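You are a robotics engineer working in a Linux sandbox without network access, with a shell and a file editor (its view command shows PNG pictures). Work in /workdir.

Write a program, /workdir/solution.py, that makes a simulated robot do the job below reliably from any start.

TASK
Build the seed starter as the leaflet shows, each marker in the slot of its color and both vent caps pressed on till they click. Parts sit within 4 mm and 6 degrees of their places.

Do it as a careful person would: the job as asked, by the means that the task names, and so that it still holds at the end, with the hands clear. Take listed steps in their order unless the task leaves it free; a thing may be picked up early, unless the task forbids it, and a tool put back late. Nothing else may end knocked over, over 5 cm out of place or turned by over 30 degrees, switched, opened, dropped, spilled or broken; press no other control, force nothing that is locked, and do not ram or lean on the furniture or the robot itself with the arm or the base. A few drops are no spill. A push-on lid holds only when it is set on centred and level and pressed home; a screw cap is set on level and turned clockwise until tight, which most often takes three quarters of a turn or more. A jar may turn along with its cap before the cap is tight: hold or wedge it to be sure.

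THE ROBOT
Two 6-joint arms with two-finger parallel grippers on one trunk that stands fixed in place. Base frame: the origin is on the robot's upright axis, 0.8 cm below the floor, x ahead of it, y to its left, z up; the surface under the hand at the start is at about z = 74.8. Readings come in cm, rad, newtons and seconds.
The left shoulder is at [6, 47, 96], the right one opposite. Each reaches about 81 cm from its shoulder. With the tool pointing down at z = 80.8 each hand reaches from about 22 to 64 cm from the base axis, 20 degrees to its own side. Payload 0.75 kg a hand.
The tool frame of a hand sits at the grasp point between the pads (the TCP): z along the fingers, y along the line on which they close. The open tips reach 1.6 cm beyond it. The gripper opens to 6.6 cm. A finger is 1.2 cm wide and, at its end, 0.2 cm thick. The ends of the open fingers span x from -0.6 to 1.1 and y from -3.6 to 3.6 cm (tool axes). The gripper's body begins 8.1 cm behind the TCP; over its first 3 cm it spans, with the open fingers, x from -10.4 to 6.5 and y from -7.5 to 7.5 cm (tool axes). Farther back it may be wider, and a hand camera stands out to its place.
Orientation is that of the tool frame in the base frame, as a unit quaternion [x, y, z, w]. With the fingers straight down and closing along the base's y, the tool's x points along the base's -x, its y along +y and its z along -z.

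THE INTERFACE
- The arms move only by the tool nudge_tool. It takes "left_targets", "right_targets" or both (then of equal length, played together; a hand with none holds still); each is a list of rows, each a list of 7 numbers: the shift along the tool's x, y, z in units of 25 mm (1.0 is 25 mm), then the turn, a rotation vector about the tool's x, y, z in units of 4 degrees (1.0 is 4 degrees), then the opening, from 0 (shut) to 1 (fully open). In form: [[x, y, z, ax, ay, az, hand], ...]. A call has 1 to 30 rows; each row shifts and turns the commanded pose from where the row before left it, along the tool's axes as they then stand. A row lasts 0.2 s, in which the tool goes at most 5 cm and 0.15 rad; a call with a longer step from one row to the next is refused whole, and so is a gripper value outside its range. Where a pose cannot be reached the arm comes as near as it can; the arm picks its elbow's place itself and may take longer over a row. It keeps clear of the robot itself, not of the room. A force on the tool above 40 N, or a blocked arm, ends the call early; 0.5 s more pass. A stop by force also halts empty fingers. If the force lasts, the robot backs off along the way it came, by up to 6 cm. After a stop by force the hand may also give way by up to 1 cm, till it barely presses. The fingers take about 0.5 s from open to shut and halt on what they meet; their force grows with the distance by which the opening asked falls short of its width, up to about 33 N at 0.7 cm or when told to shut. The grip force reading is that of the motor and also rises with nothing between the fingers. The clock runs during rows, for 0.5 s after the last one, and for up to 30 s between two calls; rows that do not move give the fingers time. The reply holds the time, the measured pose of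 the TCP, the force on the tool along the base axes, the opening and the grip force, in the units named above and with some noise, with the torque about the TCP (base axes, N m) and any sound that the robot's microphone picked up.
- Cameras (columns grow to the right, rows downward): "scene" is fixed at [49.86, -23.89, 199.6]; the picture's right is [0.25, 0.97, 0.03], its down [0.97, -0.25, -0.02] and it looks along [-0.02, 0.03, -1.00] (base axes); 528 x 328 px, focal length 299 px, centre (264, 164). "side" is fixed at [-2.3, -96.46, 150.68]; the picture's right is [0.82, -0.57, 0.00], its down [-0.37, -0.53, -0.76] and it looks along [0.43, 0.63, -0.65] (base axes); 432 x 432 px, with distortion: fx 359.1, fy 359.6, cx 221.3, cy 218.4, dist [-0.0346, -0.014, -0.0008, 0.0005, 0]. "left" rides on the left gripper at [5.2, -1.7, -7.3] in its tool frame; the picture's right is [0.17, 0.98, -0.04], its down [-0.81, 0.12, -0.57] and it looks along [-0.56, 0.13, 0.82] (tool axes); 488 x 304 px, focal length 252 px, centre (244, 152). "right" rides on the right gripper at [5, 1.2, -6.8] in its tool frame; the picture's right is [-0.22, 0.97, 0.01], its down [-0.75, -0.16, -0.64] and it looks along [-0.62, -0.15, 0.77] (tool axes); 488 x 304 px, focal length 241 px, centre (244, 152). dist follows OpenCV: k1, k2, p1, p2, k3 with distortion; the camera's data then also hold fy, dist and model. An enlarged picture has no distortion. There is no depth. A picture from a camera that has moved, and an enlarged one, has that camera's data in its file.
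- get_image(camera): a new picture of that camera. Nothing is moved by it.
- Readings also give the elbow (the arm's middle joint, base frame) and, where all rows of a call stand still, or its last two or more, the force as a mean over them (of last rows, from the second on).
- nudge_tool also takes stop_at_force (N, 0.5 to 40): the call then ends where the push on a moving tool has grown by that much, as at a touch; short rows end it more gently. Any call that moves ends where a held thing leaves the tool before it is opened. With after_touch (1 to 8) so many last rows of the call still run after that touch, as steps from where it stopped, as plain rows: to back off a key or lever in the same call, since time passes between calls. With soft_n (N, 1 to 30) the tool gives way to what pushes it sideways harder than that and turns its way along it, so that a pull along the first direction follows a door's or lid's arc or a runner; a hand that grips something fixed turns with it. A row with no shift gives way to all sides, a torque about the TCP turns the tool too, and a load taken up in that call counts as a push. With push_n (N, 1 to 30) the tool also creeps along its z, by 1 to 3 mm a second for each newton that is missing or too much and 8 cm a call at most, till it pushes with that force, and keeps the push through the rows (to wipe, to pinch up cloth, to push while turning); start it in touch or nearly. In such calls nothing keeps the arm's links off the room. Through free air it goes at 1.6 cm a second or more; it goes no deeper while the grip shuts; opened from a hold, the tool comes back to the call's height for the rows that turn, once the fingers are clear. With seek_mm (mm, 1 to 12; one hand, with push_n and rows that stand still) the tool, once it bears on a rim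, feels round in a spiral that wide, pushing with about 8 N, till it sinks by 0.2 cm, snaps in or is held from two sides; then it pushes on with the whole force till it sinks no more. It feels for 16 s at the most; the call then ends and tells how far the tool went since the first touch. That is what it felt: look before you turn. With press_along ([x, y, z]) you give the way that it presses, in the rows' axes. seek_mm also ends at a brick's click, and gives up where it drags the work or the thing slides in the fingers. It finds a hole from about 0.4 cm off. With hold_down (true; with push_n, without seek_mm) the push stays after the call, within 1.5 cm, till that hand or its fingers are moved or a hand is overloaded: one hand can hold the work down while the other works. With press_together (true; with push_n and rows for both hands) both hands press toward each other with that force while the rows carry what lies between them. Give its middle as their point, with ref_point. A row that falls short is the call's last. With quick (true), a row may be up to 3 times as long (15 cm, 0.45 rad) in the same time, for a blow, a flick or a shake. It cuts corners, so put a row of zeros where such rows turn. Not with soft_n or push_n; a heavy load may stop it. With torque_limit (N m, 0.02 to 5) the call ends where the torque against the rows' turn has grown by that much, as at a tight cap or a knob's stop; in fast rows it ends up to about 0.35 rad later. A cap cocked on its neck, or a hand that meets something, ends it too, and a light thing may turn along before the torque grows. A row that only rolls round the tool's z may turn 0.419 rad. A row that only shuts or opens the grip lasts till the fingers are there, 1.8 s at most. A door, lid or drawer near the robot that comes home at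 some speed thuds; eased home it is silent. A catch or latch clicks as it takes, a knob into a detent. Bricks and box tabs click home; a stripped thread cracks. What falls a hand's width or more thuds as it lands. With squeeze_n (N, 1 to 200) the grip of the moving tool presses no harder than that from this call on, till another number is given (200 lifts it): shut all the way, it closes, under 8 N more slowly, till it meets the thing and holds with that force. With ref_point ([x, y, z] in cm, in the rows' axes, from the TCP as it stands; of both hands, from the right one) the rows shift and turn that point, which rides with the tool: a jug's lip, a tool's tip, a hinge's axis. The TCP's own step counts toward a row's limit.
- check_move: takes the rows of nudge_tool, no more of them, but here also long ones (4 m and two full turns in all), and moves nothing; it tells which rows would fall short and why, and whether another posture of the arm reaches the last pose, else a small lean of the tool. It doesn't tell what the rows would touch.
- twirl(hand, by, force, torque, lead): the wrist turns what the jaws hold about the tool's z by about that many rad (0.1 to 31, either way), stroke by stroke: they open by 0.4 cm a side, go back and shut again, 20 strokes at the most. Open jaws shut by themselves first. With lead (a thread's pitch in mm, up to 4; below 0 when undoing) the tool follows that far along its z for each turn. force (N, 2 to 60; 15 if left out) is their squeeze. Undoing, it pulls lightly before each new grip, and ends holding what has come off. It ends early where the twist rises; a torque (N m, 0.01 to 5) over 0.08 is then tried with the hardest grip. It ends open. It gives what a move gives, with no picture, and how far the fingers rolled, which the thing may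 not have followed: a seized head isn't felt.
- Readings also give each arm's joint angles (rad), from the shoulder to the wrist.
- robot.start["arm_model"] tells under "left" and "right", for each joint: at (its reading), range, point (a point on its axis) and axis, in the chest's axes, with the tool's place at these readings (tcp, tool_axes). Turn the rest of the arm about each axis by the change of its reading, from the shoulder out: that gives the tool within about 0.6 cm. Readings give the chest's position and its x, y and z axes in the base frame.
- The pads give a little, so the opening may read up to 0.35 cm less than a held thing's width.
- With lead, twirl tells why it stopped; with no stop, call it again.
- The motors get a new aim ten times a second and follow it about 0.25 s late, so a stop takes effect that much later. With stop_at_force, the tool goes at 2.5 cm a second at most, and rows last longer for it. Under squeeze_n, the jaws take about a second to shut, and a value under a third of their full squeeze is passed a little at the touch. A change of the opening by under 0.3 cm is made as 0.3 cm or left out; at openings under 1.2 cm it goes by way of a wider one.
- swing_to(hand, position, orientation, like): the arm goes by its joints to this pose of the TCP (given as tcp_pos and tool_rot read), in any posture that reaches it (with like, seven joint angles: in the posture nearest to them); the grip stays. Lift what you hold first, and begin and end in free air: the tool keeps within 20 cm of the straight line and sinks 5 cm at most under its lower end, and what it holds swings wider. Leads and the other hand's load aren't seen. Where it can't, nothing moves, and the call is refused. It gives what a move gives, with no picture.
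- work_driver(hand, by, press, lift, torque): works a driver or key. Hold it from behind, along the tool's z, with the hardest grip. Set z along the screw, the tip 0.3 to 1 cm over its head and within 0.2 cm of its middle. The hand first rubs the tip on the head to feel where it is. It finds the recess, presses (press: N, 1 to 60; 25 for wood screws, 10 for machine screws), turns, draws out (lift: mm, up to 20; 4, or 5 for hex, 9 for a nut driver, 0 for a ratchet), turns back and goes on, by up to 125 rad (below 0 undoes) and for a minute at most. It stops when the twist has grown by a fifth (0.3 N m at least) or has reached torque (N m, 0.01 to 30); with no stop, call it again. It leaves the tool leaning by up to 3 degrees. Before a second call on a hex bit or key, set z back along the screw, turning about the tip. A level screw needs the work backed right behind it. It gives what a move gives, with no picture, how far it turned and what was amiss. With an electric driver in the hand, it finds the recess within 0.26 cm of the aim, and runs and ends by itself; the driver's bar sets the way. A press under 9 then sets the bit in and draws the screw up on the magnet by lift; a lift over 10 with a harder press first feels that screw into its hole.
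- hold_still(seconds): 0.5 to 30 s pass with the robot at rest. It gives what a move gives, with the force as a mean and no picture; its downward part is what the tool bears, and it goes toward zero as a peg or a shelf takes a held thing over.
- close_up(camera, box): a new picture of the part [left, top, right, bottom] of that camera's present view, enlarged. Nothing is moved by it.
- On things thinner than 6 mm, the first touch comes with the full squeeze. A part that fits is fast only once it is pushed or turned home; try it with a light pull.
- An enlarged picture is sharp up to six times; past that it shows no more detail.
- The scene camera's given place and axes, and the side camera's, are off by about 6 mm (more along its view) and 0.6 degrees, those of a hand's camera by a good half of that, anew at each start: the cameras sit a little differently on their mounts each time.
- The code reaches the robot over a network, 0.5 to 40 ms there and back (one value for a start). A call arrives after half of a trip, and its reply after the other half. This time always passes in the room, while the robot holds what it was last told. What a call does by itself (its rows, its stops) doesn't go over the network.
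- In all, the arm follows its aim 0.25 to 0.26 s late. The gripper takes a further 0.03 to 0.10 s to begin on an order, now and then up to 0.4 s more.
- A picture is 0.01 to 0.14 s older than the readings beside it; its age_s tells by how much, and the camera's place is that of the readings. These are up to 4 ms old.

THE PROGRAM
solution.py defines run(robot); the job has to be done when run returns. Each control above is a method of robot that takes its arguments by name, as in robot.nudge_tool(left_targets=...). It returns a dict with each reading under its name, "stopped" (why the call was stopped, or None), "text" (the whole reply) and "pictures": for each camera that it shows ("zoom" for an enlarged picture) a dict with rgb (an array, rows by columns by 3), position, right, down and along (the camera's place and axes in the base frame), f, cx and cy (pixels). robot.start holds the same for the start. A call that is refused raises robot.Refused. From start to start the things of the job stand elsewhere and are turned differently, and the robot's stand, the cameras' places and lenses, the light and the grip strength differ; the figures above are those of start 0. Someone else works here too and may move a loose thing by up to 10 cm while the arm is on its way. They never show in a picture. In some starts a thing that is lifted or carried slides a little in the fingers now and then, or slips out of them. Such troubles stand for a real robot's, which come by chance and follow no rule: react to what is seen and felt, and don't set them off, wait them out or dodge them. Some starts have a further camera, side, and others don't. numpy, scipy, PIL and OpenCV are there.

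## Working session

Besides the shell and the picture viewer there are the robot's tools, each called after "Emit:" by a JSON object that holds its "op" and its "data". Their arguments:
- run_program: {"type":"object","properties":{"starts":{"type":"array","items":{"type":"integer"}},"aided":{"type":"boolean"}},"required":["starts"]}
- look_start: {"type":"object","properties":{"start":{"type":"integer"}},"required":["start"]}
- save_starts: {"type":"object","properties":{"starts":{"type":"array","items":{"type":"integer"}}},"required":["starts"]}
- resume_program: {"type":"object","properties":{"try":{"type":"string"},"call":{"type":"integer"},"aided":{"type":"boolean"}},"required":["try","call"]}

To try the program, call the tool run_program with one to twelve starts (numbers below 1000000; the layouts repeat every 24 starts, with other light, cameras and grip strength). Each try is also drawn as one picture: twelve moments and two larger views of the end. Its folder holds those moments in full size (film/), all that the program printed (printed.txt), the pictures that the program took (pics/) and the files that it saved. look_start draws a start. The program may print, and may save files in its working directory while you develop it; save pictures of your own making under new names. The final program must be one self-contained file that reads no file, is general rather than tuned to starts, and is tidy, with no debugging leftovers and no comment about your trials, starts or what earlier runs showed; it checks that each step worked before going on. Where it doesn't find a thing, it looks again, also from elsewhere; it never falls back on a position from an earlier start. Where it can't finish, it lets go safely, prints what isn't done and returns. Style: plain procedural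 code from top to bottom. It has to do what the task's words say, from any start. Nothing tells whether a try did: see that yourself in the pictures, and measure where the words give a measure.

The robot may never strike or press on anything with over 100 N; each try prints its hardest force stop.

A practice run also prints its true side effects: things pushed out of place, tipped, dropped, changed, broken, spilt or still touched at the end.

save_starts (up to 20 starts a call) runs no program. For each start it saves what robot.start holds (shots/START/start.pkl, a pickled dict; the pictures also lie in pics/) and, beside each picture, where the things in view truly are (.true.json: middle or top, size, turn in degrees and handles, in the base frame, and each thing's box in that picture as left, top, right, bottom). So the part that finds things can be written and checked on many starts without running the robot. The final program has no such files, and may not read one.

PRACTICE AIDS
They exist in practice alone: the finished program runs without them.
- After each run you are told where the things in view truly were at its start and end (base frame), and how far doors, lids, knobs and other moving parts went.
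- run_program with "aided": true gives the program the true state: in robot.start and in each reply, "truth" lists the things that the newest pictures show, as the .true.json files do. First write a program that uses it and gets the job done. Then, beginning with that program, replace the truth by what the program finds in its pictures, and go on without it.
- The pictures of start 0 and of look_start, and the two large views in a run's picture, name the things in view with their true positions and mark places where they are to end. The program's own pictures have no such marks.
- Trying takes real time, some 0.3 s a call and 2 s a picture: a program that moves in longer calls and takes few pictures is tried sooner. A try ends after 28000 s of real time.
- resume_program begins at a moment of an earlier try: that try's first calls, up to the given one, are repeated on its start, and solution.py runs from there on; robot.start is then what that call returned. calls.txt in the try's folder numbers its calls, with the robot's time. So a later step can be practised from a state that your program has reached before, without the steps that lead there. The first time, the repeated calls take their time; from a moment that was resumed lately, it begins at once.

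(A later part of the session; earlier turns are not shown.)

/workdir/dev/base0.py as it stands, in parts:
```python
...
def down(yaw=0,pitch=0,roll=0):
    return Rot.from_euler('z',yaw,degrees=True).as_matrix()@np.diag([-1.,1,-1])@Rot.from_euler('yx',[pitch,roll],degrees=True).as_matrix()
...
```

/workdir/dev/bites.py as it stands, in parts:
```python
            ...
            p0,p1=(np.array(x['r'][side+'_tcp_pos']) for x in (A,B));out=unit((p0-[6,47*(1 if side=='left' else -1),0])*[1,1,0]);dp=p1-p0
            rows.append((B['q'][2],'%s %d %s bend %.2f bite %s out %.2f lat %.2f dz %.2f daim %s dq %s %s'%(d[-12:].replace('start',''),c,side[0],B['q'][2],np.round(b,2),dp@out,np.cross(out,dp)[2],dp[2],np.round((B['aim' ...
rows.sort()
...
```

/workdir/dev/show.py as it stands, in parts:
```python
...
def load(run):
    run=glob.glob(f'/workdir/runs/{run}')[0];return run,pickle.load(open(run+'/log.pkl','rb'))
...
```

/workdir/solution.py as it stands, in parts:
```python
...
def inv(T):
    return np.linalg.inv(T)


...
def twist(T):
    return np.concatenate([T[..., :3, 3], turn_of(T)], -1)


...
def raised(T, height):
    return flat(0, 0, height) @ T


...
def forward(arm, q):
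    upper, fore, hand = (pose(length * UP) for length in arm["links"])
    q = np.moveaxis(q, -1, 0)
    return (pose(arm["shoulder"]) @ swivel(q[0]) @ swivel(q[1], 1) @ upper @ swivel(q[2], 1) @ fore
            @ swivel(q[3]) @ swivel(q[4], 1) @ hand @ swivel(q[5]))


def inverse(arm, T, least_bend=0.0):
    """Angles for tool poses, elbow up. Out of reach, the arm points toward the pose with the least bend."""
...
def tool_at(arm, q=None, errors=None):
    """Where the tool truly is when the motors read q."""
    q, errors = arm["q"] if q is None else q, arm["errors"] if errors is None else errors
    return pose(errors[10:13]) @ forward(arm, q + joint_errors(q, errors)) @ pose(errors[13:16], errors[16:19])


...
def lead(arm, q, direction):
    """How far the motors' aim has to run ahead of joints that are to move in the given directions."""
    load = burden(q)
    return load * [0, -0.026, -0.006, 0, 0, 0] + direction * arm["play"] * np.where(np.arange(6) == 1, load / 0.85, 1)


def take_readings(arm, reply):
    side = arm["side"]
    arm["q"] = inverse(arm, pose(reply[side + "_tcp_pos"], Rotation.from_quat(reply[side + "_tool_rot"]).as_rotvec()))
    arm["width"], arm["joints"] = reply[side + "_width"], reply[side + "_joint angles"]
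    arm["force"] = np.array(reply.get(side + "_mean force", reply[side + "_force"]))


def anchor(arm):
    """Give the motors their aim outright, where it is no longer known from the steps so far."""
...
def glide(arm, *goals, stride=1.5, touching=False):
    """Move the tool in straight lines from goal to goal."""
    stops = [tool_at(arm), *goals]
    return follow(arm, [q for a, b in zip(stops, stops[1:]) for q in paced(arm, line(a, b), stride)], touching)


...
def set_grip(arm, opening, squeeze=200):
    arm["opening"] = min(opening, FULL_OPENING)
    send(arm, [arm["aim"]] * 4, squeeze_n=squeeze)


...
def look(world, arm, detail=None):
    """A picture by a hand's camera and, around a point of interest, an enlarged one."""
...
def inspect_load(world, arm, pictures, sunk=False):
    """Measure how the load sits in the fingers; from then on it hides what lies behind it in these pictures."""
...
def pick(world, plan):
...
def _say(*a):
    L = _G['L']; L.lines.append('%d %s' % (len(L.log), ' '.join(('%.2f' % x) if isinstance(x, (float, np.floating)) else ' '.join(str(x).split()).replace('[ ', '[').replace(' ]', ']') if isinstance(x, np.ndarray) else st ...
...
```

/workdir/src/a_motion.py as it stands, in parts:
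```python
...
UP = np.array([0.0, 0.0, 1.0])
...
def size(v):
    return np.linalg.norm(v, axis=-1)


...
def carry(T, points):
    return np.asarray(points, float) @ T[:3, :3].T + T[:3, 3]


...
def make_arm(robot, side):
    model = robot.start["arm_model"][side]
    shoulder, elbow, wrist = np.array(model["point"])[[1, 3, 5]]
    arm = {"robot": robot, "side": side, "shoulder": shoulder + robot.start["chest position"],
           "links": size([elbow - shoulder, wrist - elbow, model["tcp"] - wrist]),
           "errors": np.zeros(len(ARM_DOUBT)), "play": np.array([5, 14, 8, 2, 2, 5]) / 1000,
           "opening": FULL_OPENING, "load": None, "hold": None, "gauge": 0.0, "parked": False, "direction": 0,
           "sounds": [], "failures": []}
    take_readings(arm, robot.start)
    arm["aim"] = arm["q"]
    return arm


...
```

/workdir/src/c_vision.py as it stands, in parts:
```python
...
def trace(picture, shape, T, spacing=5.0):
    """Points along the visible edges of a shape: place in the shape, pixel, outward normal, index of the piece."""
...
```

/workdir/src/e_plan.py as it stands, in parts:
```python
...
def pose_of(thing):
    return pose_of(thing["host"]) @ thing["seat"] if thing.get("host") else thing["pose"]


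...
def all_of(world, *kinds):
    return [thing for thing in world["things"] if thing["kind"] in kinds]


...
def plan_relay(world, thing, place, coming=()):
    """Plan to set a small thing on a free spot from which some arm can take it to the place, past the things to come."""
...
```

```bash
cd /workdir; for s in 123 124 125 126 127 128; do python3 dev/cyc.py 071_$s | grep -v " cap w" | sed -E 's/ [0-9]{2}( [0-9]{2})* ([0-9]{2})/ ..\2/g; s/ [lbyproS][SUu][0-9]*//g; s/ dome//; s/pushes /p/; s/drop@0/D/;s/ w([14])\.[0-9]+/ w\1/' | tr -d '\n' | cut -c1-1300; echo; done
```

```text
071_123: <33333-> 85 cap> w3.13 101 cap> w3.13 <20120->shes 12 761 w1 place! 824 w4 felt <77766-> felt <66666-> felt <77777-> place! <66666-> <13322->shes 7 987 w4 felt <76666-> felt felt <66666-> 1144> w4 <13232->shes 10 1308 w4 ..84 <13233-> 70 <84344-> 66 <84354-> 57 <85488-> ..53 <84388-> ..15 <06666-> D 1395> w4 <33223->shes 11 1578 w4 ..20 D <36226-> 1671> w4 <22322->shes 6 1800 w4 ..53 <88888-> ..45 <66066-> ..13 <66266-> D <66666-> 1898> w4 <22221->shes 11 2073 w4 79 <88888-> ..62 <43366-> 61 <63366-> 91 <63666-> 74 <52577-> 62 <66666-> ..12 D 2208> w4 <21331->shes 10 2372 w4 ..88 <22331-> 77 <32227-> 67 <83728-> 66 <83828-> ..67 <88888-> ..80 <66666-> 79 <77777-> ..82 <66666-> ..15 <77777-> D <66666-> 2504> w4 <22432->shes 9 2660 w4 ..31 <32732-> 31 <32632-> ..29 <32732-> 27 <72732-> D <62662-> 2766> w4 <21222->shes 17 3000 w4 ..18 <77227-> D <66626-> 3095> w4 <13220->shes 12 3284 w4 ..23 <23230-> D <13260-> END 3382 5737s

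071_124: <33333-> 118 cap> w3.08 135 cap> w3.08 <00122->shes 6 720> w2.19 746 w1 felt <77777-> felt <66666-> 900> w4 <32320->shes 9 1052 w4 ..53 <62660-> ..13 <63660-> D <66660-> 1154> w4 <23110->shes 9 1306 w4 ..14 <27730-> D <66660-> 1390> w4 <33122->shes 5 1503 w4 ..54 <33526-> 54 <33626-> ..14 D <66666-> 1585> w4 <01122->shes 10 1746 w4 ..68 <01722-> 65 <01623-> 65 <01723-> 63 <01623-> ..68 <07633-> ..68 <06633-> ..74 <06733-> ..73 <06633-> 74 <06733-> 74 <06633-> ..19 <06773-> ..19 D <06664-> 1902> w4 <03333->shes 10 2060 w4 ..83 <06776-> 86 <06666-> ..14 <07667-> D <06666-> 2177> w4 <02333->shes 6 2299 w4 ..14 <03333-> D <03336-> 2375> w4 <01222->shes 7 2505 w4 ..79 <06223-> ..52 <46326-> 51 <66326-> ..51 <66636-> ..15 <67736-> D <66666-> 2619> w4 <33232->shes 12 2796 w4 83 <63332-> 83 <63232-> ..78 <63332-> 77 <62322-> 77 <63332-> 65 <66666-> ..11 <77677-> D <66666-> END 2931 4901s

071_125: <33333-> 114 cap> w2.91 <33202->shes 10 750 w4 place! <57774-> <21225->shes 8 896 w4 down <77737-> 1041> w4 <77767-> 1068 w4 76 <77766-> 61 <88855-> ..52 <99945-> 51 <99955-> 49 <88855-> ..91 <77777-> ..58 <77766-> 28 <77767-> 17 <77766-> 13 D <77777-> 1183> w4 <12123->shes 12 1374 w4 ..69 <72773-> ..69 <72777-> 60 <62667-> ..76 <63667-> 77 <73677-> ..25 9 <66667-> D <77777-> 1499> w4 <03101->shes 10 1670 w4 ..29 <03301-> 26 <03700-> 11 <26677-> D <66677-> 1746> w4 <20223->shes 16 1972 w4 ..11 <70003-> D <76776-> 2067> w4 <01220->shes 11 2245 w4 ..70 <02320-> 57 <28448-> ..47 <28548-> ..79 <77770-> ..13 <76660-> D <77770-> 2366> w4 <31223->shes 8 2516 w4 ..62 <30337-> 63 <30237-> ..62 <30236-> 51 <48525-> 49 <77727-> ..73 <77736-> ..53 <88885-> 47 <77737-> ..13 <66677-> D <77777-> 2655> w4 <02222->shes 12 2841 w4 place! <01222->shes 4 2945 w4 ..67 <00222-> 64 <01222-> ..60 <01323->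 56 <12333-> 55 <77717-> ..52 <77707-> 38 <66616-> 36 <77777-> 24 <66666-> 9 D <77777-> 3042> w4 <22223->shes 11 3225 w4 place! <22213->shes 6 3348 w4 ..76 <22227-> ..50 <32327-> 52 <32377-> ..90 <77377-> ..68 <77776-> 66 <77777-> ..65 <66667-> 54 <77777-> ..11 <66667-> D <77777-> END 3553 5355s

071_126: <33333-> 114 cap> w3.24 place! <58868-> <21202->shes 12 1138 w1 felt <67777-> felt felt felt felt <66666-> 1358> w4 <02122->shes 11 1541 w4 ..69 <02622-> ..85 <02722-> ..67 <02622-> 37 <02722-> 20 <03622-> ..14 D <03732-> 1661> w4 <03244->shes 8 1815 w4 ..71 <03246-> 69 <03266-> ..71 <06267-> 71 <06266-> ..75 <07276-> 77 <06266-> 76 <07276-> 79 <06366-> ..75 <06367-> 75 <06366-> ..12 <06367-> D <06666-> 1964> w4 <32212->shes 9 2129 w4 ..69 <32312-> 69 <32362-> ..59 <70463-> 41 <61463-> ..27 <62663-> 13 <67777-> D <66666-> 2225> w4 <22323->shes 7 2369 w4 ..13 <23727-> D <66666-> 2448> w4 <01212->shes 14 2665 w4 ..19 <77377-> ..17 D <66366-> 2743> w4 <23322->shes 9 2912 w4 ..75 <63322-> ..78 <77423-> ..76 <66666-> ..24 <77777-> 24 <66666-> 14 <77777-> D <66666-> 3054> w4 <30303->shes 16 3295 w4 ..33 <30203-> 20 <27777-> ..20 D <36666-> <66666-> 3392> w4 <12302->shes 10 3570 w4 ..31 <22302-> 29 <72202-> 28 <72302-> 26 <62302-> D END 3675 6042s

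071_127: <33333-> 108 cap> w3.15 123 cap> w3.15 <03220->shes 7 768 w4 felt <66666-> felt felt <88838-> <66466-> 964> w4 <40232->shes 10 1128 w4 ..43 <06336-> 34 <16336-> 16 <16366-> 14 <66366-> D 1207> w4 <21230->shes 10 1374 w4 ..82 <36230-> ..60 <26230-> ..79 <69666-> ..21 D 1494> w4 <23222->shes 13 1687 w4 ..78 <23232-> ..78 <23222-> ..66 <26232-> 63 <26222-> ..89 <26232-> ..80 <26222-> 68 <88888-> ..45 <66600-> ..16 <55511-> D <66666-> 1821> w4 <30433->shes 12 2001 w4 ..75 <30633-> ..48 <40633-> ..93 <60644-> ..14 <60666-> D 2119> w4 <20222->shes 6 2246 w4 ..15 D 2321> w4 <20332->shes 2 2405 w4 ..15 D <20333-> END 2488 4083s

071_128: <01320->shes 8 829 w1 felt <77777-> felt place! <66666-> 902 w1 PICK! 917 w1 down <66633-> <66643-> 1077> w4 <02303->shes 18 1350 w4 ..64 <63666-> ..55 <66666-> ..11 D 1445> w4 <23301->shes 9 1609 w4 ..50 <36662-> ..27 9 D <66662-> 1708> w4 <23200->shes 15 1948 w4 ..57 <38388-> ..46 <61066-> ..21 <60066-> 2 D <66066-> 2051> w4 <22022->shes 8 2204 w4 ..68 <23022-> 69 <26022-> ..68 <26032-> 59 <85848-> ..43 <84888-> 43 <85888-> ..41 <66666-> ..17 3 <77766-> D <66666-> 2319> w4 <12313->shes 11 2502 w4 ..55 <88888-> ..78 <66666-> ..53 <77777-> 43 <88888-> ..28 <77777-> ..23 D <77767-> <66666-> 2677> w4 <03132->shes 16 2903 w4 ..59 <03231-> 60 <14237-> ..59 <06666-> ..60 <16666-> ..59 <07667-> 47 <88558-> ..24 <77667-> ..22 <66666-> ..58 <77667-> 90 <66666-> ..61 <77667-> ..47 <88558-> ..27 <77667-> ..22 D <66666-> 3107> w4 <22232->shes 11 3306 w4 ..48 <22266-> 48 <32266-> ..20 2 D <63266-> 3433> w4 <21423->shes 6 3566 w4 ..20 D END 3669 5914s
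```

```bash
cd /workdir && sed -n 13,30p src/e_plan.py | cut -c1-220; cat > dev/x1.py <<'E'
def _dome_up(world):
    world.update(capped=True, things=[t for t in world["things"] if t["kind"] != "cap"])
    dome = all_of(world, "dome")[0]; host, seat = dome['host'], dome['seat']
    dome["pose"] = pose_of(dome)
    plan = plan_relay(world, dome, dome["pose"]); dome["host"] = None; arm = plan['arm']
    assert pick(world, plan)
    glide(arm, raised(tool_at(arm), 2.6), stride=0.9); glide(arm, raised(tool_at(arm), -1.2), stride=0.6)
    inspect_load(world, arm, look(world, arm)); arm['offset'] = np.eye(4)
    return arm, host, seat
def _jaws(arm, ws, sq):
    r = arm['robot'].nudge_tool(**{arm['side'] + '_targets': [[0] * 6 + [float(w / 6.6)] for w in ws]}, squeeze_n=sq)
    take_readings(arm, r); arm['opening'] = ws[-1]; return r
def finish(world):
    arm, host, seat = _dome_up(world); h0 = arm['hold']
    def show(tag, r):
        inspect_load(world, arm, look(world, arm)); d = twist(inv(h0) @ arm['hold'])
        _say('XX', tag, arm['width'], r[arm['side'] + '_finger_force'], (d * [100, 100, 100, 850, 1200, 1200]).round().astype(int), r['clock']); return d[2]
    for sq in (200, 5, 2, 1.3, 1):
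        show('sq%s' % sq, _jaws(arm, [0] * 8, sq))
    w = arm['width']
    for e in np.arange(-0.12, 0.3, 0.02):
        if show('e%.2f' % e, _jaws(arm, [0, 0, w + e, w + e, w + e], 1)) < -1: break
    return []
E
./mk 052_121 715; cat dev/x1.py >> solution.py
```

```text
HOVER = pose(-4.5 * UP)
KNUCKLES = np.array([(0, 2.3, -9), (0, -2.3, -9)])
RELAY_COST = 2.0
MAP_CORNER, MAP_CELLS, CELL = np.array([-30.0, -100.0]), (650, 950), 0.2
HAND_BODY = np.array([(x, y, -7.9) for x in (-1.9, 0, 1.9) for y in np.linspace(-7.5, 7.5, 9)]
                     + [(x, y, z) for x, z in ((-11, -13), (-10.5, -9.6), (-8.5, -9.6), (-6.5, -9.6), (-4, -9.6)) for y in (-2.3, 0, 2.3)]
                     + [(x, y, z) for x in (4, 6.2) for y in (-2.5, 0, 2.5) for z in (-6.8, -9)]
                     + [(x, y, z) for x in (-2.6, 0, 2.6) for y in (-5, -2.5, 0, 2.5, 5) for z in (-5.5,)]
                     + [(x, y, z) for x in (-3, 3) for y in (-3, 3) for z in (-14, -20)])


# Where the pads pinch a part to lift it or to slide it, the turn of the hand, the width between the pads, a drawback.
CROSSWISE, BY_THE_TIPS = np.pi / 2, 1.5
HOLDS = {
    "leg": [((0, 0, 3.25), 0, 1.4, 0), ((0, 0, 3.65), 0, 1.4, BY_THE_TIPS), ((0, 0, 4.6), 0, 0.84, 5)],
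    "pot": [((0, 0, 4.6), 0, 4.9, 0), ((0, 0, 5.4), 0, 5.0, 0.7), ((0, 0, 5.75), 0, 5.0, BY_THE_TIPS)],
    "cap": [((0, 0, 1.0), 0, 3.1, 0), ((0, 0, 0.95), 0, 3.1, BY_THE_TIPS)],
    "marker": [((0, 0, 4.6), 0, 0.3, 0)],
```

Emit:
{"op": "resume_program", "data": {"try": "052_start121", "call": 715, "aided": true}}

```text
start 121: the program ran to its end; ended at 1158 s after 72 calls; force stops 0; side effects: none; picture: runs/072_start121/film.png
truly, at the start (base frame, cm): water reservoir middle [55.4, -1.9, 75.2], turned 21.0 degrees; deck leg middle [45.5, -17.0, 76.2], turned -149.0 degrees; deck leg middle [38.4, -14.7, 76.2], turned -141.0 degrees; deck leg middle [39.0, -39.8, 76.2], turned -147.0 degrees; deck leg middle [38.0, -32.1, 76.2], turned -177.0 degrees; pot deck middle [64.5, 32.2, 75.0], turned -69.0 degrees; sown pot middle [33.6, 25.9, 76.7], turned 4.0 degrees; tomato marker middle [44.8, -36.7, 77.2], turned -69.0 degrees; sown pot middle [47.1, 26.7, 76.7], turned -57.0 degrees; squash marker middle [40.5, -25.6, 77.2], turned -69.0 degrees; sown pot middle [29.0, 38.0, 76.7], turned -142.0 degrees; basil marker middle [47.4, -44.2, 77.2], turned -69.0 degrees; sown pot middle [48.4, 17.0, 76.7], turned 171.0 degrees; carrot marker middle [41.9, -29.3, 77.2], turned -69.0 degrees; sown pot middle [36.5, 14.7, 76.7], turned -12.0 degrees; radish marker middle [45.9, -40.5, 77.2], turned -69.0 degrees
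truly, at the end (base frame, cm): water reservoir middle [43.8, -4.7, 75.2], turned 15.0 degrees; deck leg middle [34.7, -10.7, 76.6], turned -103.0 degrees; deck leg middle [54.5, -5.4, 76.6], turned -139.0 degrees; deck leg middle [52.7, 1.2, 76.6], turned -85.0 degrees; deck leg middle [33.0, -4.1, 76.6], turned -174.0 degrees; pot deck middle [43.7, -4.7, 79.1], turned -165.0 degrees; sown pot middle [36.4, -3.0, 77.1], turned 6.0 degrees; tomato marker middle [51.7, -9.3, 81.0], turned 15.0 degrees; sown pot middle [38.4, -9.6, 77.1], turned -102.0 degrees; squash marker middle [45.4, -11.0, 81.0], turned 15.0 degrees; sown pot middle [44.5, -7.9, 77.1], turned 114.0 degrees; basil marker middle [39.2, -12.7, 81.0], turned 15.0 degrees; sown pot middle [49.0, 0.4, 77.1], turned 153.0 degrees; carrot marker middle [48.1, 3.4, 81.0], turned 15.0 degrees; sown pot middle [50.9, -6.3, 77.1], turned -12.0 degrees; radish marker middle [42.0, 1.7, 81.0], turned 15.0 degrees
Not done: 1 x dome not built in
```

```bash
cd /workdir; grep "XX\|TEXT\|Error" runs/072_start121/trace.txt | cut -c1-200
```

```text
13 XX sq200 4.09 32.70 [0 0 0 0 0 0] 1092.50
15 XX sq5 4.14 7.30 [0 0 0 0 -1 1] 1094.70
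17 XX sq2 4.17 3.60 [0 0 0 -1 -1 1] 1097.00
19 XX sq1.3 4.17 3.10 [0 1 0 0 -1 1] 1099.20
21 XX sq1 4.17 3.30 [0 0 0 0 -1 1] 1101.50
23 XX e-0.12 4.17 3.40 [0 0 0 0 -1 1] 1103.10
25 XX e-0.10 4.17 2.90 [0 1 -1 0 -1 0] 1104.70
27 XX e-0.08 4.17 3.80 [0 1 -1 0 -1 1] 1106.40
29 XX e-0.06 4.17 2.70 [0 1 -1 0 -1 1] 1108.00
31 XX e-0.04 4.09 30.70 [0 0 0 0 -1 1] 1109.70
33 XX e-0.02 4.17 1.70 [8 15 -75 15 -16 -7] 1112.10
35 XX e0.00 4.17 2.50 [8 16 -75 16 -15 -7] 1113.70
37 XX e0.02 4.17 2.50 [7 15 -75 15 -14 -7] 1115.40
39 XX e0.04 4.17 2.20 [8 15 -74 15 -15 -7] 1117.00
41 XX e0.06 4.17 2.70 [7 15 -74 15 -14 -6] 1118.70
43 XX e0.08 4.17 2.10 [8 14 -74 15 -14 -7] 1120.30
45 XX e0.10 4.17 2.70 [8 14 -74 15 -14 -6] 1122.00
47 XX e0.12 4.17 2.00 [7 15 -74 16 -14 -7] 1123.60
49 XX e0.14 4.17 2.30 [8 14 -74 14 -14 -6] 1125.30
51 XX e0.16 4.17 2.40 [7 14 -74 14 -14 -6] 1126.90
53 XX e0.18 4.17 0.40 [6 1 -75 13 -12 -7] 1129.30
55 XX e0.20 4.45 0.00 [13 -3 -76 12 -20 -7] 1131.70
57 XX e0.22 4.45 0.10 [19 3 -72 17 -24 -11] 1134.10
59 XX e0.24 4.45 0.00 [14 -8 -72 12 -18 -8] 1136.80
61 XX e0.26 4.45 0.20 [18 -9 -73 13 -22 -12] 1138.80
63 XX e0.28 4.48 0.00 [21 -7 -73 15 -24 -13] 1140.60
```

```bash
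cd /workdir && python3 - <<'E'
s=open('dev/x1.py').read()
s=s[:s.index('def finish')]
open('dev/x0.py','w').write(s)
open('dev/x1.py','w').write('''
def finish(world):
    arm, host, seat = _dome_up(world); top = tool_at(arm); w = arm['width'] + 0.08
    def show(tag, r):
        h0 = arm['hold']; inspect_load(world, arm, look(world, arm)); d = twist(inv(h0) @ arm['hold'])
        _say('XX', tag, arm['width'], r[arm['side'] + '_finger_force'], (d * [100, 100, 100, 850, 1200, 1200]).round().astype(int) if abs(d[2]) > .015 else ''); return d[2]
    e, de = -0.03, 0.01
    for rep in range(4):
        z = 0
        for _ in range(22):
            z += show('e%.3f' % e, _jaws(arm, [w - .4] * 2 + [w + e] * 3 + [w - .4] * (rep > 1), 200))
            if z < -0.5: break
            e += de
        e -= 0.02; de = 0.002
        _jaws(arm, [w + .5] * 3, 200); glide(arm, raised(top, z), stride=0.6); set_grip(arm, 0.0); inspect_load(world, arm, look(world, arm))
        glide(arm, raised(top, 1), top, stride=0.6); inspect_load(world, arm, look(world, arm)); _say('XX hold', inv(arm['hold'])[:3, 3])
    glide(arm, raised(top, 12), raised(top, 11), stride=0.9)
    for kw, row in [({}, 0), ({}, 0.002), ({}, 0.05), (dict(push_n=1), 0), (dict(stop_at_force=30), 0.05), (dict(soft_n=30), 0.05)]:
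        o = []
        for _ in range(4 if 'push_n' in kw else 8):
            T = tool_at(arm) @ arm['hold']; down = -tool_at(arm)[2, :3]
            if (tool_at(arm) - top)[2, 3] < 8: break
            r = arm['robot'].nudge_tool(**{arm['side'] + '_targets': [[*(row * down).tolist(), 0, 0, 0, 0]]}, **kw, **(dict(press_along=down.tolist()) if 'push_n' in kw else {}))
            take_readings(arm, r); o.append(((tool_at(arm) @ arm['hold'] - T)[:3, 3] * 100).round().astype(int))
        _say('XX', kw, row, *o)
        arm['aim'] = arm['q'] + lead(arm, arm['q'], 0); anchor(arm); glide(arm, raised(top, 12), raised(top, 11), stride=0.9)
    return []
''')
E
./mk 052_121 715; cat dev/x0.py dev/x1.py >> solution.py
```

```text
(no output)
```

Emit:
{"op": "resume_program", "data": {"try": "052_start121", "call": 715}}

```text
start 121: the program ran to its end; ended at 1378 s after 274 calls; force stops 0; side effects: none; picture: runs/073_start121/film.png
truly, at the start (base frame, cm): water reservoir middle [55.4, -1.9, 75.2], turned 21.0 degrees; deck leg middle [45.5, -17.0, 76.2], turned -149.0 degrees; deck leg middle [38.4, -14.7, 76.2], turned -141.0 degrees; deck leg middle [39.0, -39.8, 76.2], turned -147.0 degrees; deck leg middle [38.0, -32.1, 76.2], turned -177.0 degrees; pot deck middle [64.5, 32.2, 75.0], turned -69.0 degrees; sown pot middle [33.6, 25.9, 76.7], turned 4.0 degrees; tomato marker middle [44.8, -36.7, 77.2], turned -69.0 degrees; sown pot middle [47.1, 26.7, 76.7], turned -57.0 degrees; squash marker middle [40.5, -25.6, 77.2], turned -69.0 degrees; sown pot middle [29.0, 38.0, 76.7], turned -142.0 degrees; basil marker middle [47.4, -44.2, 77.2], turned -69.0 degrees; sown pot middle [48.4, 17.0, 76.7], turned 171.0 degrees;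 carrot marker middle [41.9, -29.3, 77.2], turned -69.0 degrees; sown pot middle [36.5, 14.7, 76.7], turned -12.0 degrees; radish marker middle [45.9, -40.5, 77.2], turned -69.0 degrees
truly, at the end (base frame, cm): water reservoir middle [43.7, -4.7, 75.2], turned 15.0 degrees; deck leg middle [34.7, -10.7, 76.6], turned -104.0 degrees; deck leg middle [54.5, -5.3, 76.6], turned -141.0 degrees; deck leg middle [52.7, 1.2, 76.6], turned -87.0 degrees; deck leg middle [32.9, -4.1, 76.6], turned -177.0 degrees; pot deck middle [43.7, -4.6, 79.1], turned -165.0 degrees; sown pot middle [36.4, -2.9, 77.1], turned 6.0 degrees; tomato marker middle [51.7, -9.3, 81.0], turned 15.0 degrees; sown pot middle [38.3, -9.6, 77.1], turned -102.0 degrees; squash marker middle [45.5, -11.0, 81.0], turned 15.0 degrees; sown pot middle [44.5, -7.9, 77.1], turned 114.0 degrees; basil marker middle [39.2, -12.7, 81.0], turned 15.0 degrees; sown pot middle [48.9, 0.4, 77.1], turned 151.0 degrees; carrot marker middle [48.4, 3.5, 81.1], turned 16.0 degrees; sown pot middle [50.8, -6.3, 77.1], turned -12.0 degrees; radish marker middle [42.1, 1.8, 81.1], turned 16.0 degrees
Not done: 1 x dome not built in
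```

```bash
cd /workdir; grep "XX\|TEXT\|Error" runs/073_start121/trace.txt | cut -d' ' -f3- | cut -c1-200 | tr '\n' ';'
```

```text
e-0.030 4.17 2.20 [1 20 2 1 -1 1];e-0.020 4.17 1.80 [-10 2 -25 11 16 4];e-0.010 4.17 1.50 [0 2 -2 2 0 0];e0.000 4.23 0.00 ;e0.010 4.23 0.10 ;e0.020 4.23 0.10 ;e0.030 4.23 0.00 ;e0.040 4.23 0.00 ;e0.050 4.23 0.10 ;e0.060 4.23 0.10 ;e0.070 4.23 0.00 ;e0.080 4.23 0.00 ;e0.090 4.23 0.00 ;e0.100 4.23 0.10 ;e0.110 4.31 0.10 ;e0.120 4.34 0.00 ;e0.130 4.34 0.10 ;e0.140 4.31 0.00 ;e0.150 4.34 0.10 ;e0.160 4.31 0.00 ;e0.170 4.34 0.00 ;e0.180 4.31 0.10 ;hold [-0.02 0.31 9.19];e0.170 4.31 0.10 [4 -10 -34 -3 -2 -3];e0.172 4.31 0.10 ;e0.174 4.34 0.00 [6 14 20 7 -8 -6];e0.176 4.31 0.10 [-14 -4 5 -4 15 5];e0.178 4.23 0.30 ;e0.180 4.31 0.10 [-4 7 3 1 5 3];e0.182 4.31 0.00 ;e0.184 4.34 0.30 [9 13 4 5 -10 -3];e0.186 4.34 0.40 [-16 -11 2 -6 18 4];e0.188 4.31 0.00 ;e0.190 4.34 0.20 [7 13 6 6 -7 0];e0.192 4.31 0.10 [-7 -2 2 -1 8 5];e0.194 4.34 0.10 ;e0.196 4.34 0.00 ;e0.198 4.31 0.10 ;e0.200 4.34 0.10 ;e0.202 4.34 0.00 ;e0.204 4.42 0.10 ;e0.206 4.34 0.10 ;e0.208 4.34 0.00 ;e0.210 4.42 0.10 ;e0.212 4.42 0.10 ;hold [0. 0.18 9.91];e0.194 4.12 19.70 [17 -7 -9 -1 -22 -4];e0.196 4.12 19.50 [0 1 7 2 0 -1];e0.198 4.12 19.60 [2 4 7 1 -3 0];e0.200 4.12 19.90 ;e0.202 4.12 19.90 ;e0.204 4.12 20.00 [2 4 20 3 -3 2];e0.206 4.12 19.90 [1 4 4 1 -1 -2];e0.208 4.12 20.40 ;e0.210 4.12 19.70 ;e0.212 4.12 20.20 ;e0.214 4.12 19.90 ;e0.216 4.12 20.00 ;e0.218 4.12 20.00 ;e0.220 4.12 19.80 ;e0.222 4.12 19.20 [5 16 2 6 -7 -5];e0.224 4.12 20.00 [-4 -6 11 -2 5 2];e0.226 4.12 20.20 [1 -5 4 0 -1 0];e0.228 4.12 19.90 ;e0.230 4.12 19.40 ;e0.232 4.12 20.50 [1 -4 -8 2 -2 -1];e0.234 4.12 19.50 ;e0.236 4.12 19.50 ;hold [0.07 0.55 10.5];e0.218 3.75 0.00 ;e0.220 3.78 0.10 ;e0.222 3.75 0.50 [-26 29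 -4 12 31 4];e0.224 3.78 0.00 ;e0.226 3.75 0.10 ;e0.228 3.78 0.00 ;e0.230 3.72 0.00 ;e0.232 3.78 0.10 ;e0.234 3.72 0.00 ;e0.236 3.78 0.50 ;e0.238 3.70 0.00 ;e0.240 3.78 0.00 ;e0.242 3.72 0.00 ;e0.244 3.78 0.00 ;e0.246 3.75 0.30 ;e0.248 3.81 0.50 ;e0.250 3.78 0.50 ;e0.252 3.81 0.20 ;e0.254 3.78 0.00 ;e0.256 3.72 0.10 ;e0.258 3.81 0.10 ;e0.260 3.75 0.10 ;hold [0.41 0.4 10.51];{} 0 [0 0 -1] [0 0 0] [0 0 0] [0 0 0] [0 0 0] [0 0 0] [0 0 0] [0 0 0];{} 0.00 [0 0 0] [0 0 0] [0 0 0] [0 0 0] [0 0 0] [0 0 0] [0 0 0] [0 0 0];{} 0.05 [0 1 0] [-5 -7 -45] [2 1 -25] [2 3 -10] [-10 -8 -57] [1 0 0] [-8 -8 -61] [5 7 -6];{'push_n': 1} 0 [0 0 -3] [0 0 0] [1 1 0] [8 11 -2];{'stop_at_force': 30} 0.05 [1 4 -10] [-5 0 -81] [-10 -7 -46] [1 1 -1] [-2 -6 -62] [-1 -1 -1] [-6 -1 -37] [5 2 -4];{'soft_n': 30} 0.05 [4 5 -18] [-11 -10 -59] [1 0 -23] [0 0 -2] [-3 -3 -46] [-5 -4 -19] [9 9 -7] [-12 -11 -65];
```

```bash
cd /workdir && python3 - <<'E'
import sys;sys.path.insert(0,'/workdir/dev')
from show import *
run,L=load('073_start121')
C=[c for c in L['log'] if c['name']=='nudge_tool' and 'aim' not in c and 'squeeze_n' not in c['kw']]
s='left' if 'left_targets' in C[0]['kw'] else 'right'
J0=np.array(C[15]['r'][s+'_joint angles']);print(J0)
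for c in C[15:24]:print(np.round(c['kw'][s+'_targets'][0],3),((np.array(c['r'][s+'_joint angles'])-J0)*1e3).round(),c['r'][s+'_tcp_pos'],c['r']['clock'])
print(C[17]['r']['text'][:300])
E
ls dev/exp*.py dev/p?.py; for r in 063 064 065 066 067 068; do echo $r; awk '/^def get_bearings/{n++} n==2' runs/${r}_start119/solution.py | tail -n +5 | grep -n "nudge_tool\|ease(\|send(" | cut -c1-170 | head -4; done
```

```text
[ 0.798  0.827  0.     0.51   0.162  1.738 -1.059]
[ 0.    -0.     0.002  0.     0.     0.     0.   ] [0. 0. 0. 0. 0. 0. 0.] [43.2, -4.3, 99.18] 1333.3
[ 0.006 -0.001  0.05   0.     0.     0.     0.   ] [ -6.  -7.   0.   7.   2. -14.  -4.] [43.51, -4.33, 99.35] 1337.1
[ 0.006 -0.001  0.05   0.     0.     0.     0.   ] [ -6.  -5.   0.  19.   2. -21.  -4.] [43.5, -4.34, 98.89] 1337.9
[ 0.006 -0.001  0.05   0.     0.     0.     0.   ] [ -6.  -3.   0.  26.   2. -28.  -4.] [43.53, -4.31, 98.64] 1338.6
[ 0.006 -0.001  0.05   0.     0.     0.     0.   ] [ -6.  -3.   0.  29.   2. -31.  -4.] [43.55, -4.28, 98.54] 1339.3
[ 0.006 -0.001  0.05   0.     0.     0.     0.   ] [ -6.  -1.   0.  47.   2. -40.  -6.] [43.52, -4.3, 97.96] 1340.0
[ 0.006 -0.001  0.05   0.     0.     0.     0.   ] [ -6.  -1.   0.  47.   2. -42.  -6.] [43.53, -4.3, 97.96] 1340.8
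[ 0.006 -0.001  0.05   0.     0.     0.     0.   ] [ -6.  -1.   0.  64.   2. -52.  -7.] [43.49, -4.32, 97.34] 1341.5
[ 0.005 -0.001  0.05   0.     0.     0.     0.   ] [ -6.  -1.   0.  66.   0. -57.  -7.] [43.55, -4.28, 97.29] 1342.2
clock: 1337.9
left_tcp_pos: [5.71, 23.27, 101.83]
left_tool_rot: [0.679, 0.734, 0.004, -0.02]
left_force: [0.7, -4.2, 0.7]
left_ft_torque: [-0.05, 0.0, -0.07]
left_width: 4.17
left_finger_force: 0.1
left_joint angles: [1.566, -0.37, 0.0, 2.086, 0.023, 1.461, 0.07]
left_elbow: [5.98, 52.28, 126.1]
ri
dev/exp2.py
dev/exp3.py
dev/exp4.py
dev/exp5.py
dev/exp6.py
dev/exp7.py
dev/exp8.py
dev/exp_cal.py
dev/p1.py
dev/p2.py
dev/p3.py
dev/p4.py
063
064
065
066
067
068
```

```bash
cd /workdir && for r in 063 064 065 066 067 068; do echo $r $(grep -c "swing_to\|anchor(" runs/${r}_start119/solution.py); done | tr '\n' ' '; cat > dev/x1.py <<'E'
def finish(world):
    arm, host, seat = _dome_up(world); top = tool_at(arm)
    for name, n, kw in [('t', 30, {}), ('t', 12, {}), ('t', 2, {}), ('t', 2, dict(quick=True)), ('s', 0, {}), ('s', 0, {})]:
        glide(arm, raised(top, 4), raised(top, 2.5), stride=0.9); o = []; T0 = None; a0 = forward(arm, arm['aim'])
        for k in range(14):
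            down = -a0[2, :3]
            try:
                if name == 't': r = arm['robot'].nudge_tool(**{arm['side'] + '_targets': [[*(0.06 / n * down).tolist(), 0, 0, 0, 0]] * n + [[0] * 7] * (n < 30)}, **kw)
                else:
                    T = raised(a0, -0.15 * (k + 1))
                    r = arm["robot"].swing_to(hand=arm["side"], position=T[:3, 3].tolist(), orientation=Rotation.from_matrix(T[:3, :3]).as_quat().tolist(), like=arm["joints"])
            except arm['robot'].Refused: break
            take_readings(arm, r); T = forward(arm, arm['q']) @ arm['hold']; T0 = T if T0 is None else T0
            o.append((T - raised(T0, -0.15 * k))[:3, 3] * 100)
        _say('XX', name, n, kw, arm['q'], *np.array(o).T.round().astype(int))
        arm['aim'] = inverse(arm, raised(a0, -0.15 * len(o))); anchor(arm)
    return []
E
./mk 052_121 715; cat dev/x0.py dev/x1.py >> solution.py
```

```text
063 5 064 4 065 5 066 3 067 3 068 4 
```

Emit:
{"op": "resume_program", "data": {"try": "052_start121", "call": 715}}

```text
start 121: the program ran to its end; ended at 1316 s after 117 calls; force stops 0; side effects: none; picture: runs/074_start121/film.png
truly, at the start (base frame, cm): water reservoir middle [55.4, -1.9, 75.2], turned 21.0 degrees; deck leg middle [45.5, -17.0, 76.2], turned -149.0 degrees; deck leg middle [38.4, -14.7, 76.2], turned -141.0 degrees; deck leg middle [39.0, -39.8, 76.2], turned -147.0 degrees; deck leg middle [38.0, -32.1, 76.2], turned -177.0 degrees; pot deck middle [64.5, 32.2, 75.0], turned -69.0 degrees; sown pot middle [33.6, 25.9, 76.7], turned 4.0 degrees; tomato marker middle [44.8, -36.7, 77.2], turned -69.0 degrees; sown pot middle [47.1, 26.7, 76.7], turned -57.0 degrees; squash marker middle [40.5, -25.6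, 77.2], turned -69.0 degrees; sown pot middle [29.0, 38.0, 76.7], turned -142.0 degrees; basil marker middle [47.4, -44.2, 77.2], turned -69.0 degrees; sown pot middle [48.4, 17.0, 76.7], turned 171.0 degrees; carrot marker middle [41.9, -29.3, 77.2], turned -69.0 degrees; sown pot middle [36.5, 14.7, 76.7], turned -12.0 degrees; radish marker middle [45.9, -40.5, 77.2], turned -69.0 degrees
truly, at the end (base frame, cm): water reservoir middle [43.8, -4.7, 75.2], turned 15.0 degrees; deck leg middle [34.8, -10.7, 76.6], turned -103.0 degrees; deck leg middle [54.5, -5.3, 76.6], turned -139.0 degrees; deck leg middle [52.8, 1.3, 76.6], turned -85.0 degrees; deck leg middle [33.0, -4.1, 76.6], turned -174.0 degrees; pot deck middle [43.7, -4.6, 79.1], turned -165.0 degrees; sown pot middle [36.4, -2.9, 77.1], turned 6.0 degrees; tomato marker middle [51.7, -9.3, 81.0], turned 15.0 degrees; sown pot middle [38.4, -9.6, 77.1], turned -102.0 degrees; squash marker middle [45.5, -11.0, 81.0], turned 15.0 degrees; sown pot middle [44.5, -7.9, 77.1], turned 114.0 degrees; basil marker middle [39.2, -12.7, 81.0], turned 15.0 degrees; sown pot middle [49.0, 0.4, 77.1], turned 153.0 degrees; carrot marker middle [48.2, 3.4, 81.0], turned 15.0 degrees; sown pot middle [50.9, -6.3, 77.1], turned -12.0 degrees; radish marker middle [42.0, 1.7, 81.0], turned 15.0 degrees
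Not done: 1 x dome not built in
```

```bash
cd /workdir; grep "XX\|TEXT\|Error\|REFUSED" runs/074_start121/trace.txt | cut -d' ' -f2- | cut -c1-260
```

```text
XX t 30 {} [0.79 0.96 0.69 0.17 1.4 -1.11] [0 0 0 0 0 0 0 0 0 0 0 -1 -1 -1] [0 0 0 0 0 0 0 0 0 0 0 0 0 0] [0 15 30 45 59 74 89 104 119 133 148 163 178 193]
XX t 12 {} [0.8 0.98 0.71 0.16 1.37 -1.1] [0 1 3 2 8 3 5 5 -1 5 3 -7 -4 -2] [0 1 4 4 8 6 14 14 16 21 20 20 23 25] [0 15 19 19 34 32 34 49 33 46 46 40 55 67]
XX t 2 {} [0.79 0.98 0.73 0.17 1.35 -1.11] [0 7 3 2 7 14 14 11 17 15 15 16 16 18] [0 1 2 3 2 9 9 8 13 13 13 14 11 15] [0 8 7 9 5 19 25 21 31 28 33 33 32 33]
XX t 2 {'quick': True} [0.79 0.98 0.74 0.16 1.34 -1.11] [0 2 2 2 5 7 10 12 13 5 11 10 11 13] [0 0 1 -1 -1 3 7 10 9 0 4 8 8 10] [0 0 5 3 10 22 31 29 29 14 29 35 34 33]
XX s 0 {} [0.79 0.98 0.75 0.17 1.34 -1.12] [0 -1 -1 -2 -1 1 2 -1 0 -1 -2 -2 -5 -3] [0 -2 -3 -2 -1 -1 -2 0 -1 -2 -4 -3 -3 -5] [0 -1 4 3 1 0 3 1 3 2 2 0 3 -1]
XX s 0 {} [0.79 0.97 0.75 0.16 1.33 -1.11] [0 2 3 8 -1 6 7 3 4 6 7 8 1 -1] [0 -2 0 2 -2 3 3 0 0 2 2 2 -3 -5] [0 12 16 18 11 21 21 11 19 18 21 21 9 12]
```

```bash
cd /workdir && for r in 063 064 065 068; do echo $r; grep -h "swing_to\|anchor(" runs/${r}_start119/solution.py | tail -n +4 | cut -c1-200; grep -c REFUSED runs/${r}_start119/trace.txt; done; grep -h REFUSED runs/0[4-7]*/trace.txt | cut -d' ' -f2- | cut -c1-200 | sed 's/[0-9.]\+/N/g' | sort | uniq -c | sort -rn | head -5; python3 - <<'E'
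import sys;sys.path.insert(0,'/workdir/dev')
from show import *
run,L=load('074_start121')
C=[c for c in L['log'] if c['name']=='swing_to']
s=C[0]['kw']['hand'];J0=np.array(C[-15]['r'][s+'_joint angles'])
for c in C[-15:]:print(((np.array(c['r'][s+'_joint angles'])-J0)*1e3).round(),c['r']['clock'],round(c['dt'],1))
E
```

```text
063
    note('swing',robot.swing_to(**P))
    for k in range(12):note('swing',robot.swing_to(**P))
064
    r=robot.swing_to(hand='right',position=[44.6,-4.4,92],orientation=[0.992,-0.104,0.067,0.006])
065
    r=robot.swing_to(hand='right',position=[44.6,-4.4,92],orientation=[0.992,-0.104,0.067,0.006])
    for k in range(30):arm['aim']=arm['aim']-np.r_[0,0,0,0,1e-3,0];anchor(arm);note('swing')
068
    r=robot.swing_to(hand='right',position=[44.6,-4.4,92],orientation=[0.992,-0.104,0.067,0.006])
[0. 0. 0. 0. 0. 0. 0.] 1290.3 0.7
[ 0.  0.  0.  2. -1. -3.  0.] 1291.0 0.7
[ 0.  0.  0.  5. -1. -7.  0.] 1291.7 0.7
[  0.   1.   0.   7.  -1. -12.   0.] 1292.4 0.8
[  0.   1.   0.  12.  -1. -15.   0.] 1293.1 0.7
[  0.   1.   0.  14.  -1. -19.   0.] 1293.8 0.7
[  0.   5.   0.  14.  -1. -22.   0.] 1294.6 0.7
[  0.   5.   0.  23.  -1. -28.  -1.] 1295.3 0.7
[  0.   5.   0.  25.  -1. -31.  -1.] 1296.0 0.7
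[  0.   5.   0.  28.  -1. -36.  -3.] 1296.7 0.7
[  0.   7.   0.  30.  -1. -40.  -3.] 1297.4 0.7
[  0.   8.   0.  31.  -1. -43.  -3.] 1298.1 0.7
[  0.   8.   0.  40.  -1. -50.  -5.] 1298.8 0.7
[  0.   8.   0.  45.  -1. -56.  -7.] 1299.5 0.7
[  0.   8.   0.  45.  -1. -56.  -7.] 1300.3 0.7grep: runs/063_start119/trace.txt: No such file or directory
grep: runs/064_start119/trace.txt: No such file or directory
grep: runs/065_start119/trace.txt: No such file or directory
grep: runs/068_start119/trace.txt: No such file or directory
```

```bash
cd /workdir && cat > dev/x2.py <<'E'
import sys;sys.path.insert(0,'/workdir/dev')
from show import *
from collections import defaultdict
for r in sys.argv[1:]:
    run,L=load(r.replace('_','_start'));D=defaultdict(list);bends=[]
    tr=[l.split() for l in open(run+'/trace.txt')]
    firsts=[int(w[0]) for k,w in enumerate(tr) if w[1:3]==['lean','step'] and not any(v[1:3]==['lean','step'] for v in tr[max(0,k-12):k])]
    for f in firsts:
        C=[c for c in L['log'][f-30:f] if 'aim' in c];s='left' if 'left_targets' in C[-1]['kw'] else 'right'
        m=L['start']['arm_model'][s];a,b,c_=np.array(m['point'])[[1,3,5]];arm=dict(shoulder=a,links=size([b-a,c_-b,m['tcp']-c_]))
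        P=lambda q:carry(forward(arm,q),9.2*UP);prev='?';bends.append(C[-1]['q'][2])
        for u,v in zip(C,C[1:]):
            cmd=P(v['aim'])-P(u['aim']);act=P(v['q'])-P(u['q'])
            k='big' if cmd[2]<-0.2 else 'sink' if cmd[2]<-0.08 else 'sway'
            if k!='big':D[prev.replace('big','sink')+'>'+k].append((size((act-cmd)[:2]),(act-cmd)[2]))
            prev=k
    print(r,'bend %.2f'%np.median(bends),*['%s n%d xy%.3f z%.3f |'%(k,len(v),*np.sqrt(np.mean(np.square(v),0))) for k,v in sorted(D.items()) if '?' not in k])
E
python3 dev/x2.py 071_12{3,4,5,6,7,8}; cat runs/065_start119/printed.txt | cut -c1-260 | head -20
```

```text
071_123 bend 0.72 sink>sink n76 xy0.113 z0.161 | sink>sway n7 xy0.342 z0.830 | sway>sink n3 xy0.088 z0.132 | sway>sway n13 xy0.394 z0.502 |
071_124 bend 0.88 sink>sink n48 xy0.089 z0.086 | sink>sway n14 xy0.464 z1.298 | sway>sink n6 xy0.127 z0.137 | sway>sway n25 xy0.402 z0.459 |
071_125 bend 0.80 sink>sink n76 xy0.116 z0.110 | sink>sway n15 xy0.202 z0.773 | sway>sink n9 xy0.093 z0.131 | sway>sway n22 xy0.380 z0.598 |
071_126 bend 0.78 sink>sink n59 xy0.111 z0.145 | sink>sway n18 xy0.350 z0.884 | sway>sink n5 xy0.110 z0.144 | sway>sway n17 xy0.508 z1.038 |
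071_127 bend 0.90 sink>sink n45 xy0.106 z0.098 | sink>sway n7 xy0.371 z1.143 | sway>sink n5 xy0.497 z0.270 | sway>sway n11 xy0.752 z0.770 |
071_128 bend 0.74 sink>sink n79 xy0.119 z0.129 | sink>sway n24 xy0.238 z0.578 | sway>sink n7 xy0.112 z0.132 | sway>sway n11 xy0.284 z0.167 |
```

```bash
cd /workdir && awk '$1>=1052 && $1<=1100' runs/071_start124/trace.txt | cut -c1-100 | grep -v "load" | head -16; python3 - <<'E'
import sys;sys.path.insert(0,'/workdir/dev')
from show import *
run,L=load('071_start124')
print([(i+1,L['log'][i]['name'][0],L['log'][i]['r'].get('left_tcp_pos',[0]*3)[2],L['log'][i]['r'].get('right_tcp_pos',[0]*3)[2]) for i in range(1070,1090)])
E
```

```text
1052     fit#1060 spot_host 0.79 252 [0.17 -0.2 0.07] [-0.1 0.1 -0.]
1052 PICK dome left [47. 35.] lean 0.25 w 4.28 to 0
1054     fit#1061 spot 0.67 161 [0.08 -0.11 0.06] [-0. -0.1 0.2]
1056     fit#1062 spot 0.81 137 [-0.03 0.03 -0.03] [0.1 0.1 0.]
1058  picked width 4.30
1063     fit#1067 recheck 0.63 66 [-0.1 0.02 -0.] [-0. 0. 0.6]
1066     fit#1070 seat_through_dome 0.68 130 [-0.01 0.09 0.01] [-0. 0. 0.1]
1070    pecks 2 bite [0.01 -0.1 -0.56] [-7. 8. -3.]
1073     fit#1073 seat_through_dome 0.66 154 [-0.03 -0.01 -0.01] [0. 0. 0.]
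1077     fit#1076 seat_through_dome 0.61 158 [-0. -0.04 -0.01] [-0. 0. 0.1]
1079     fit#1079 seat_through_dome 0.57 154 [-0.04 0.01 -0.01] [0. 0. 0.]
1081     fit#1082 seat_through_dome 0.53 144 [-0.01 0.01 -0.01] [0. 0. 0.]
1083     fit#1085 seat_through_dome 0.53 145 [-0. 0. 0.] [0. 0. 0.]
1085     fit#1088 seat_through_dome 0.57 154 [0.01 -0.02 0.01] [0. 0. 0.]
1087     fit#1091 seat_through_dome 0.58 154 [0. -0.02 -0.] [0. -0. 0.]
1089     fit#1094 seat_through_dome 0.58 155 [0.05 0.02 -0.] [0. -0. 0.]
[(1071, 'n', 94.68, 101.91), (1072, 'n', 93.27, 101.91), (1073, 'g', 0, 0), (1074, 'n', 92.81, 101.91), (1075, 'n', 91.64, 101.91), (1076, 'n', 90.82, 101.91), (1077, 'g', 0, 0), (1078, 'n', 90.01, 101.91), (1079, 'g', 0, 0), (1080, 'n', 90.04, 101.91), (1081, 'g', 0, 0), (1082, 'n', 89.99, 101.91), (1083, 'g', 0, 0), (1084, 'n', 90.02, 101.91), (1085, 'g', 0, 0), (1086, 'n', 90.05, 101.91), (1087, 'g', 0, 0), (1088, 'n', 90.0, 101.91), (1089, 'g', 0, 0), (1090, 'n', 89.92, 101.91)]
```

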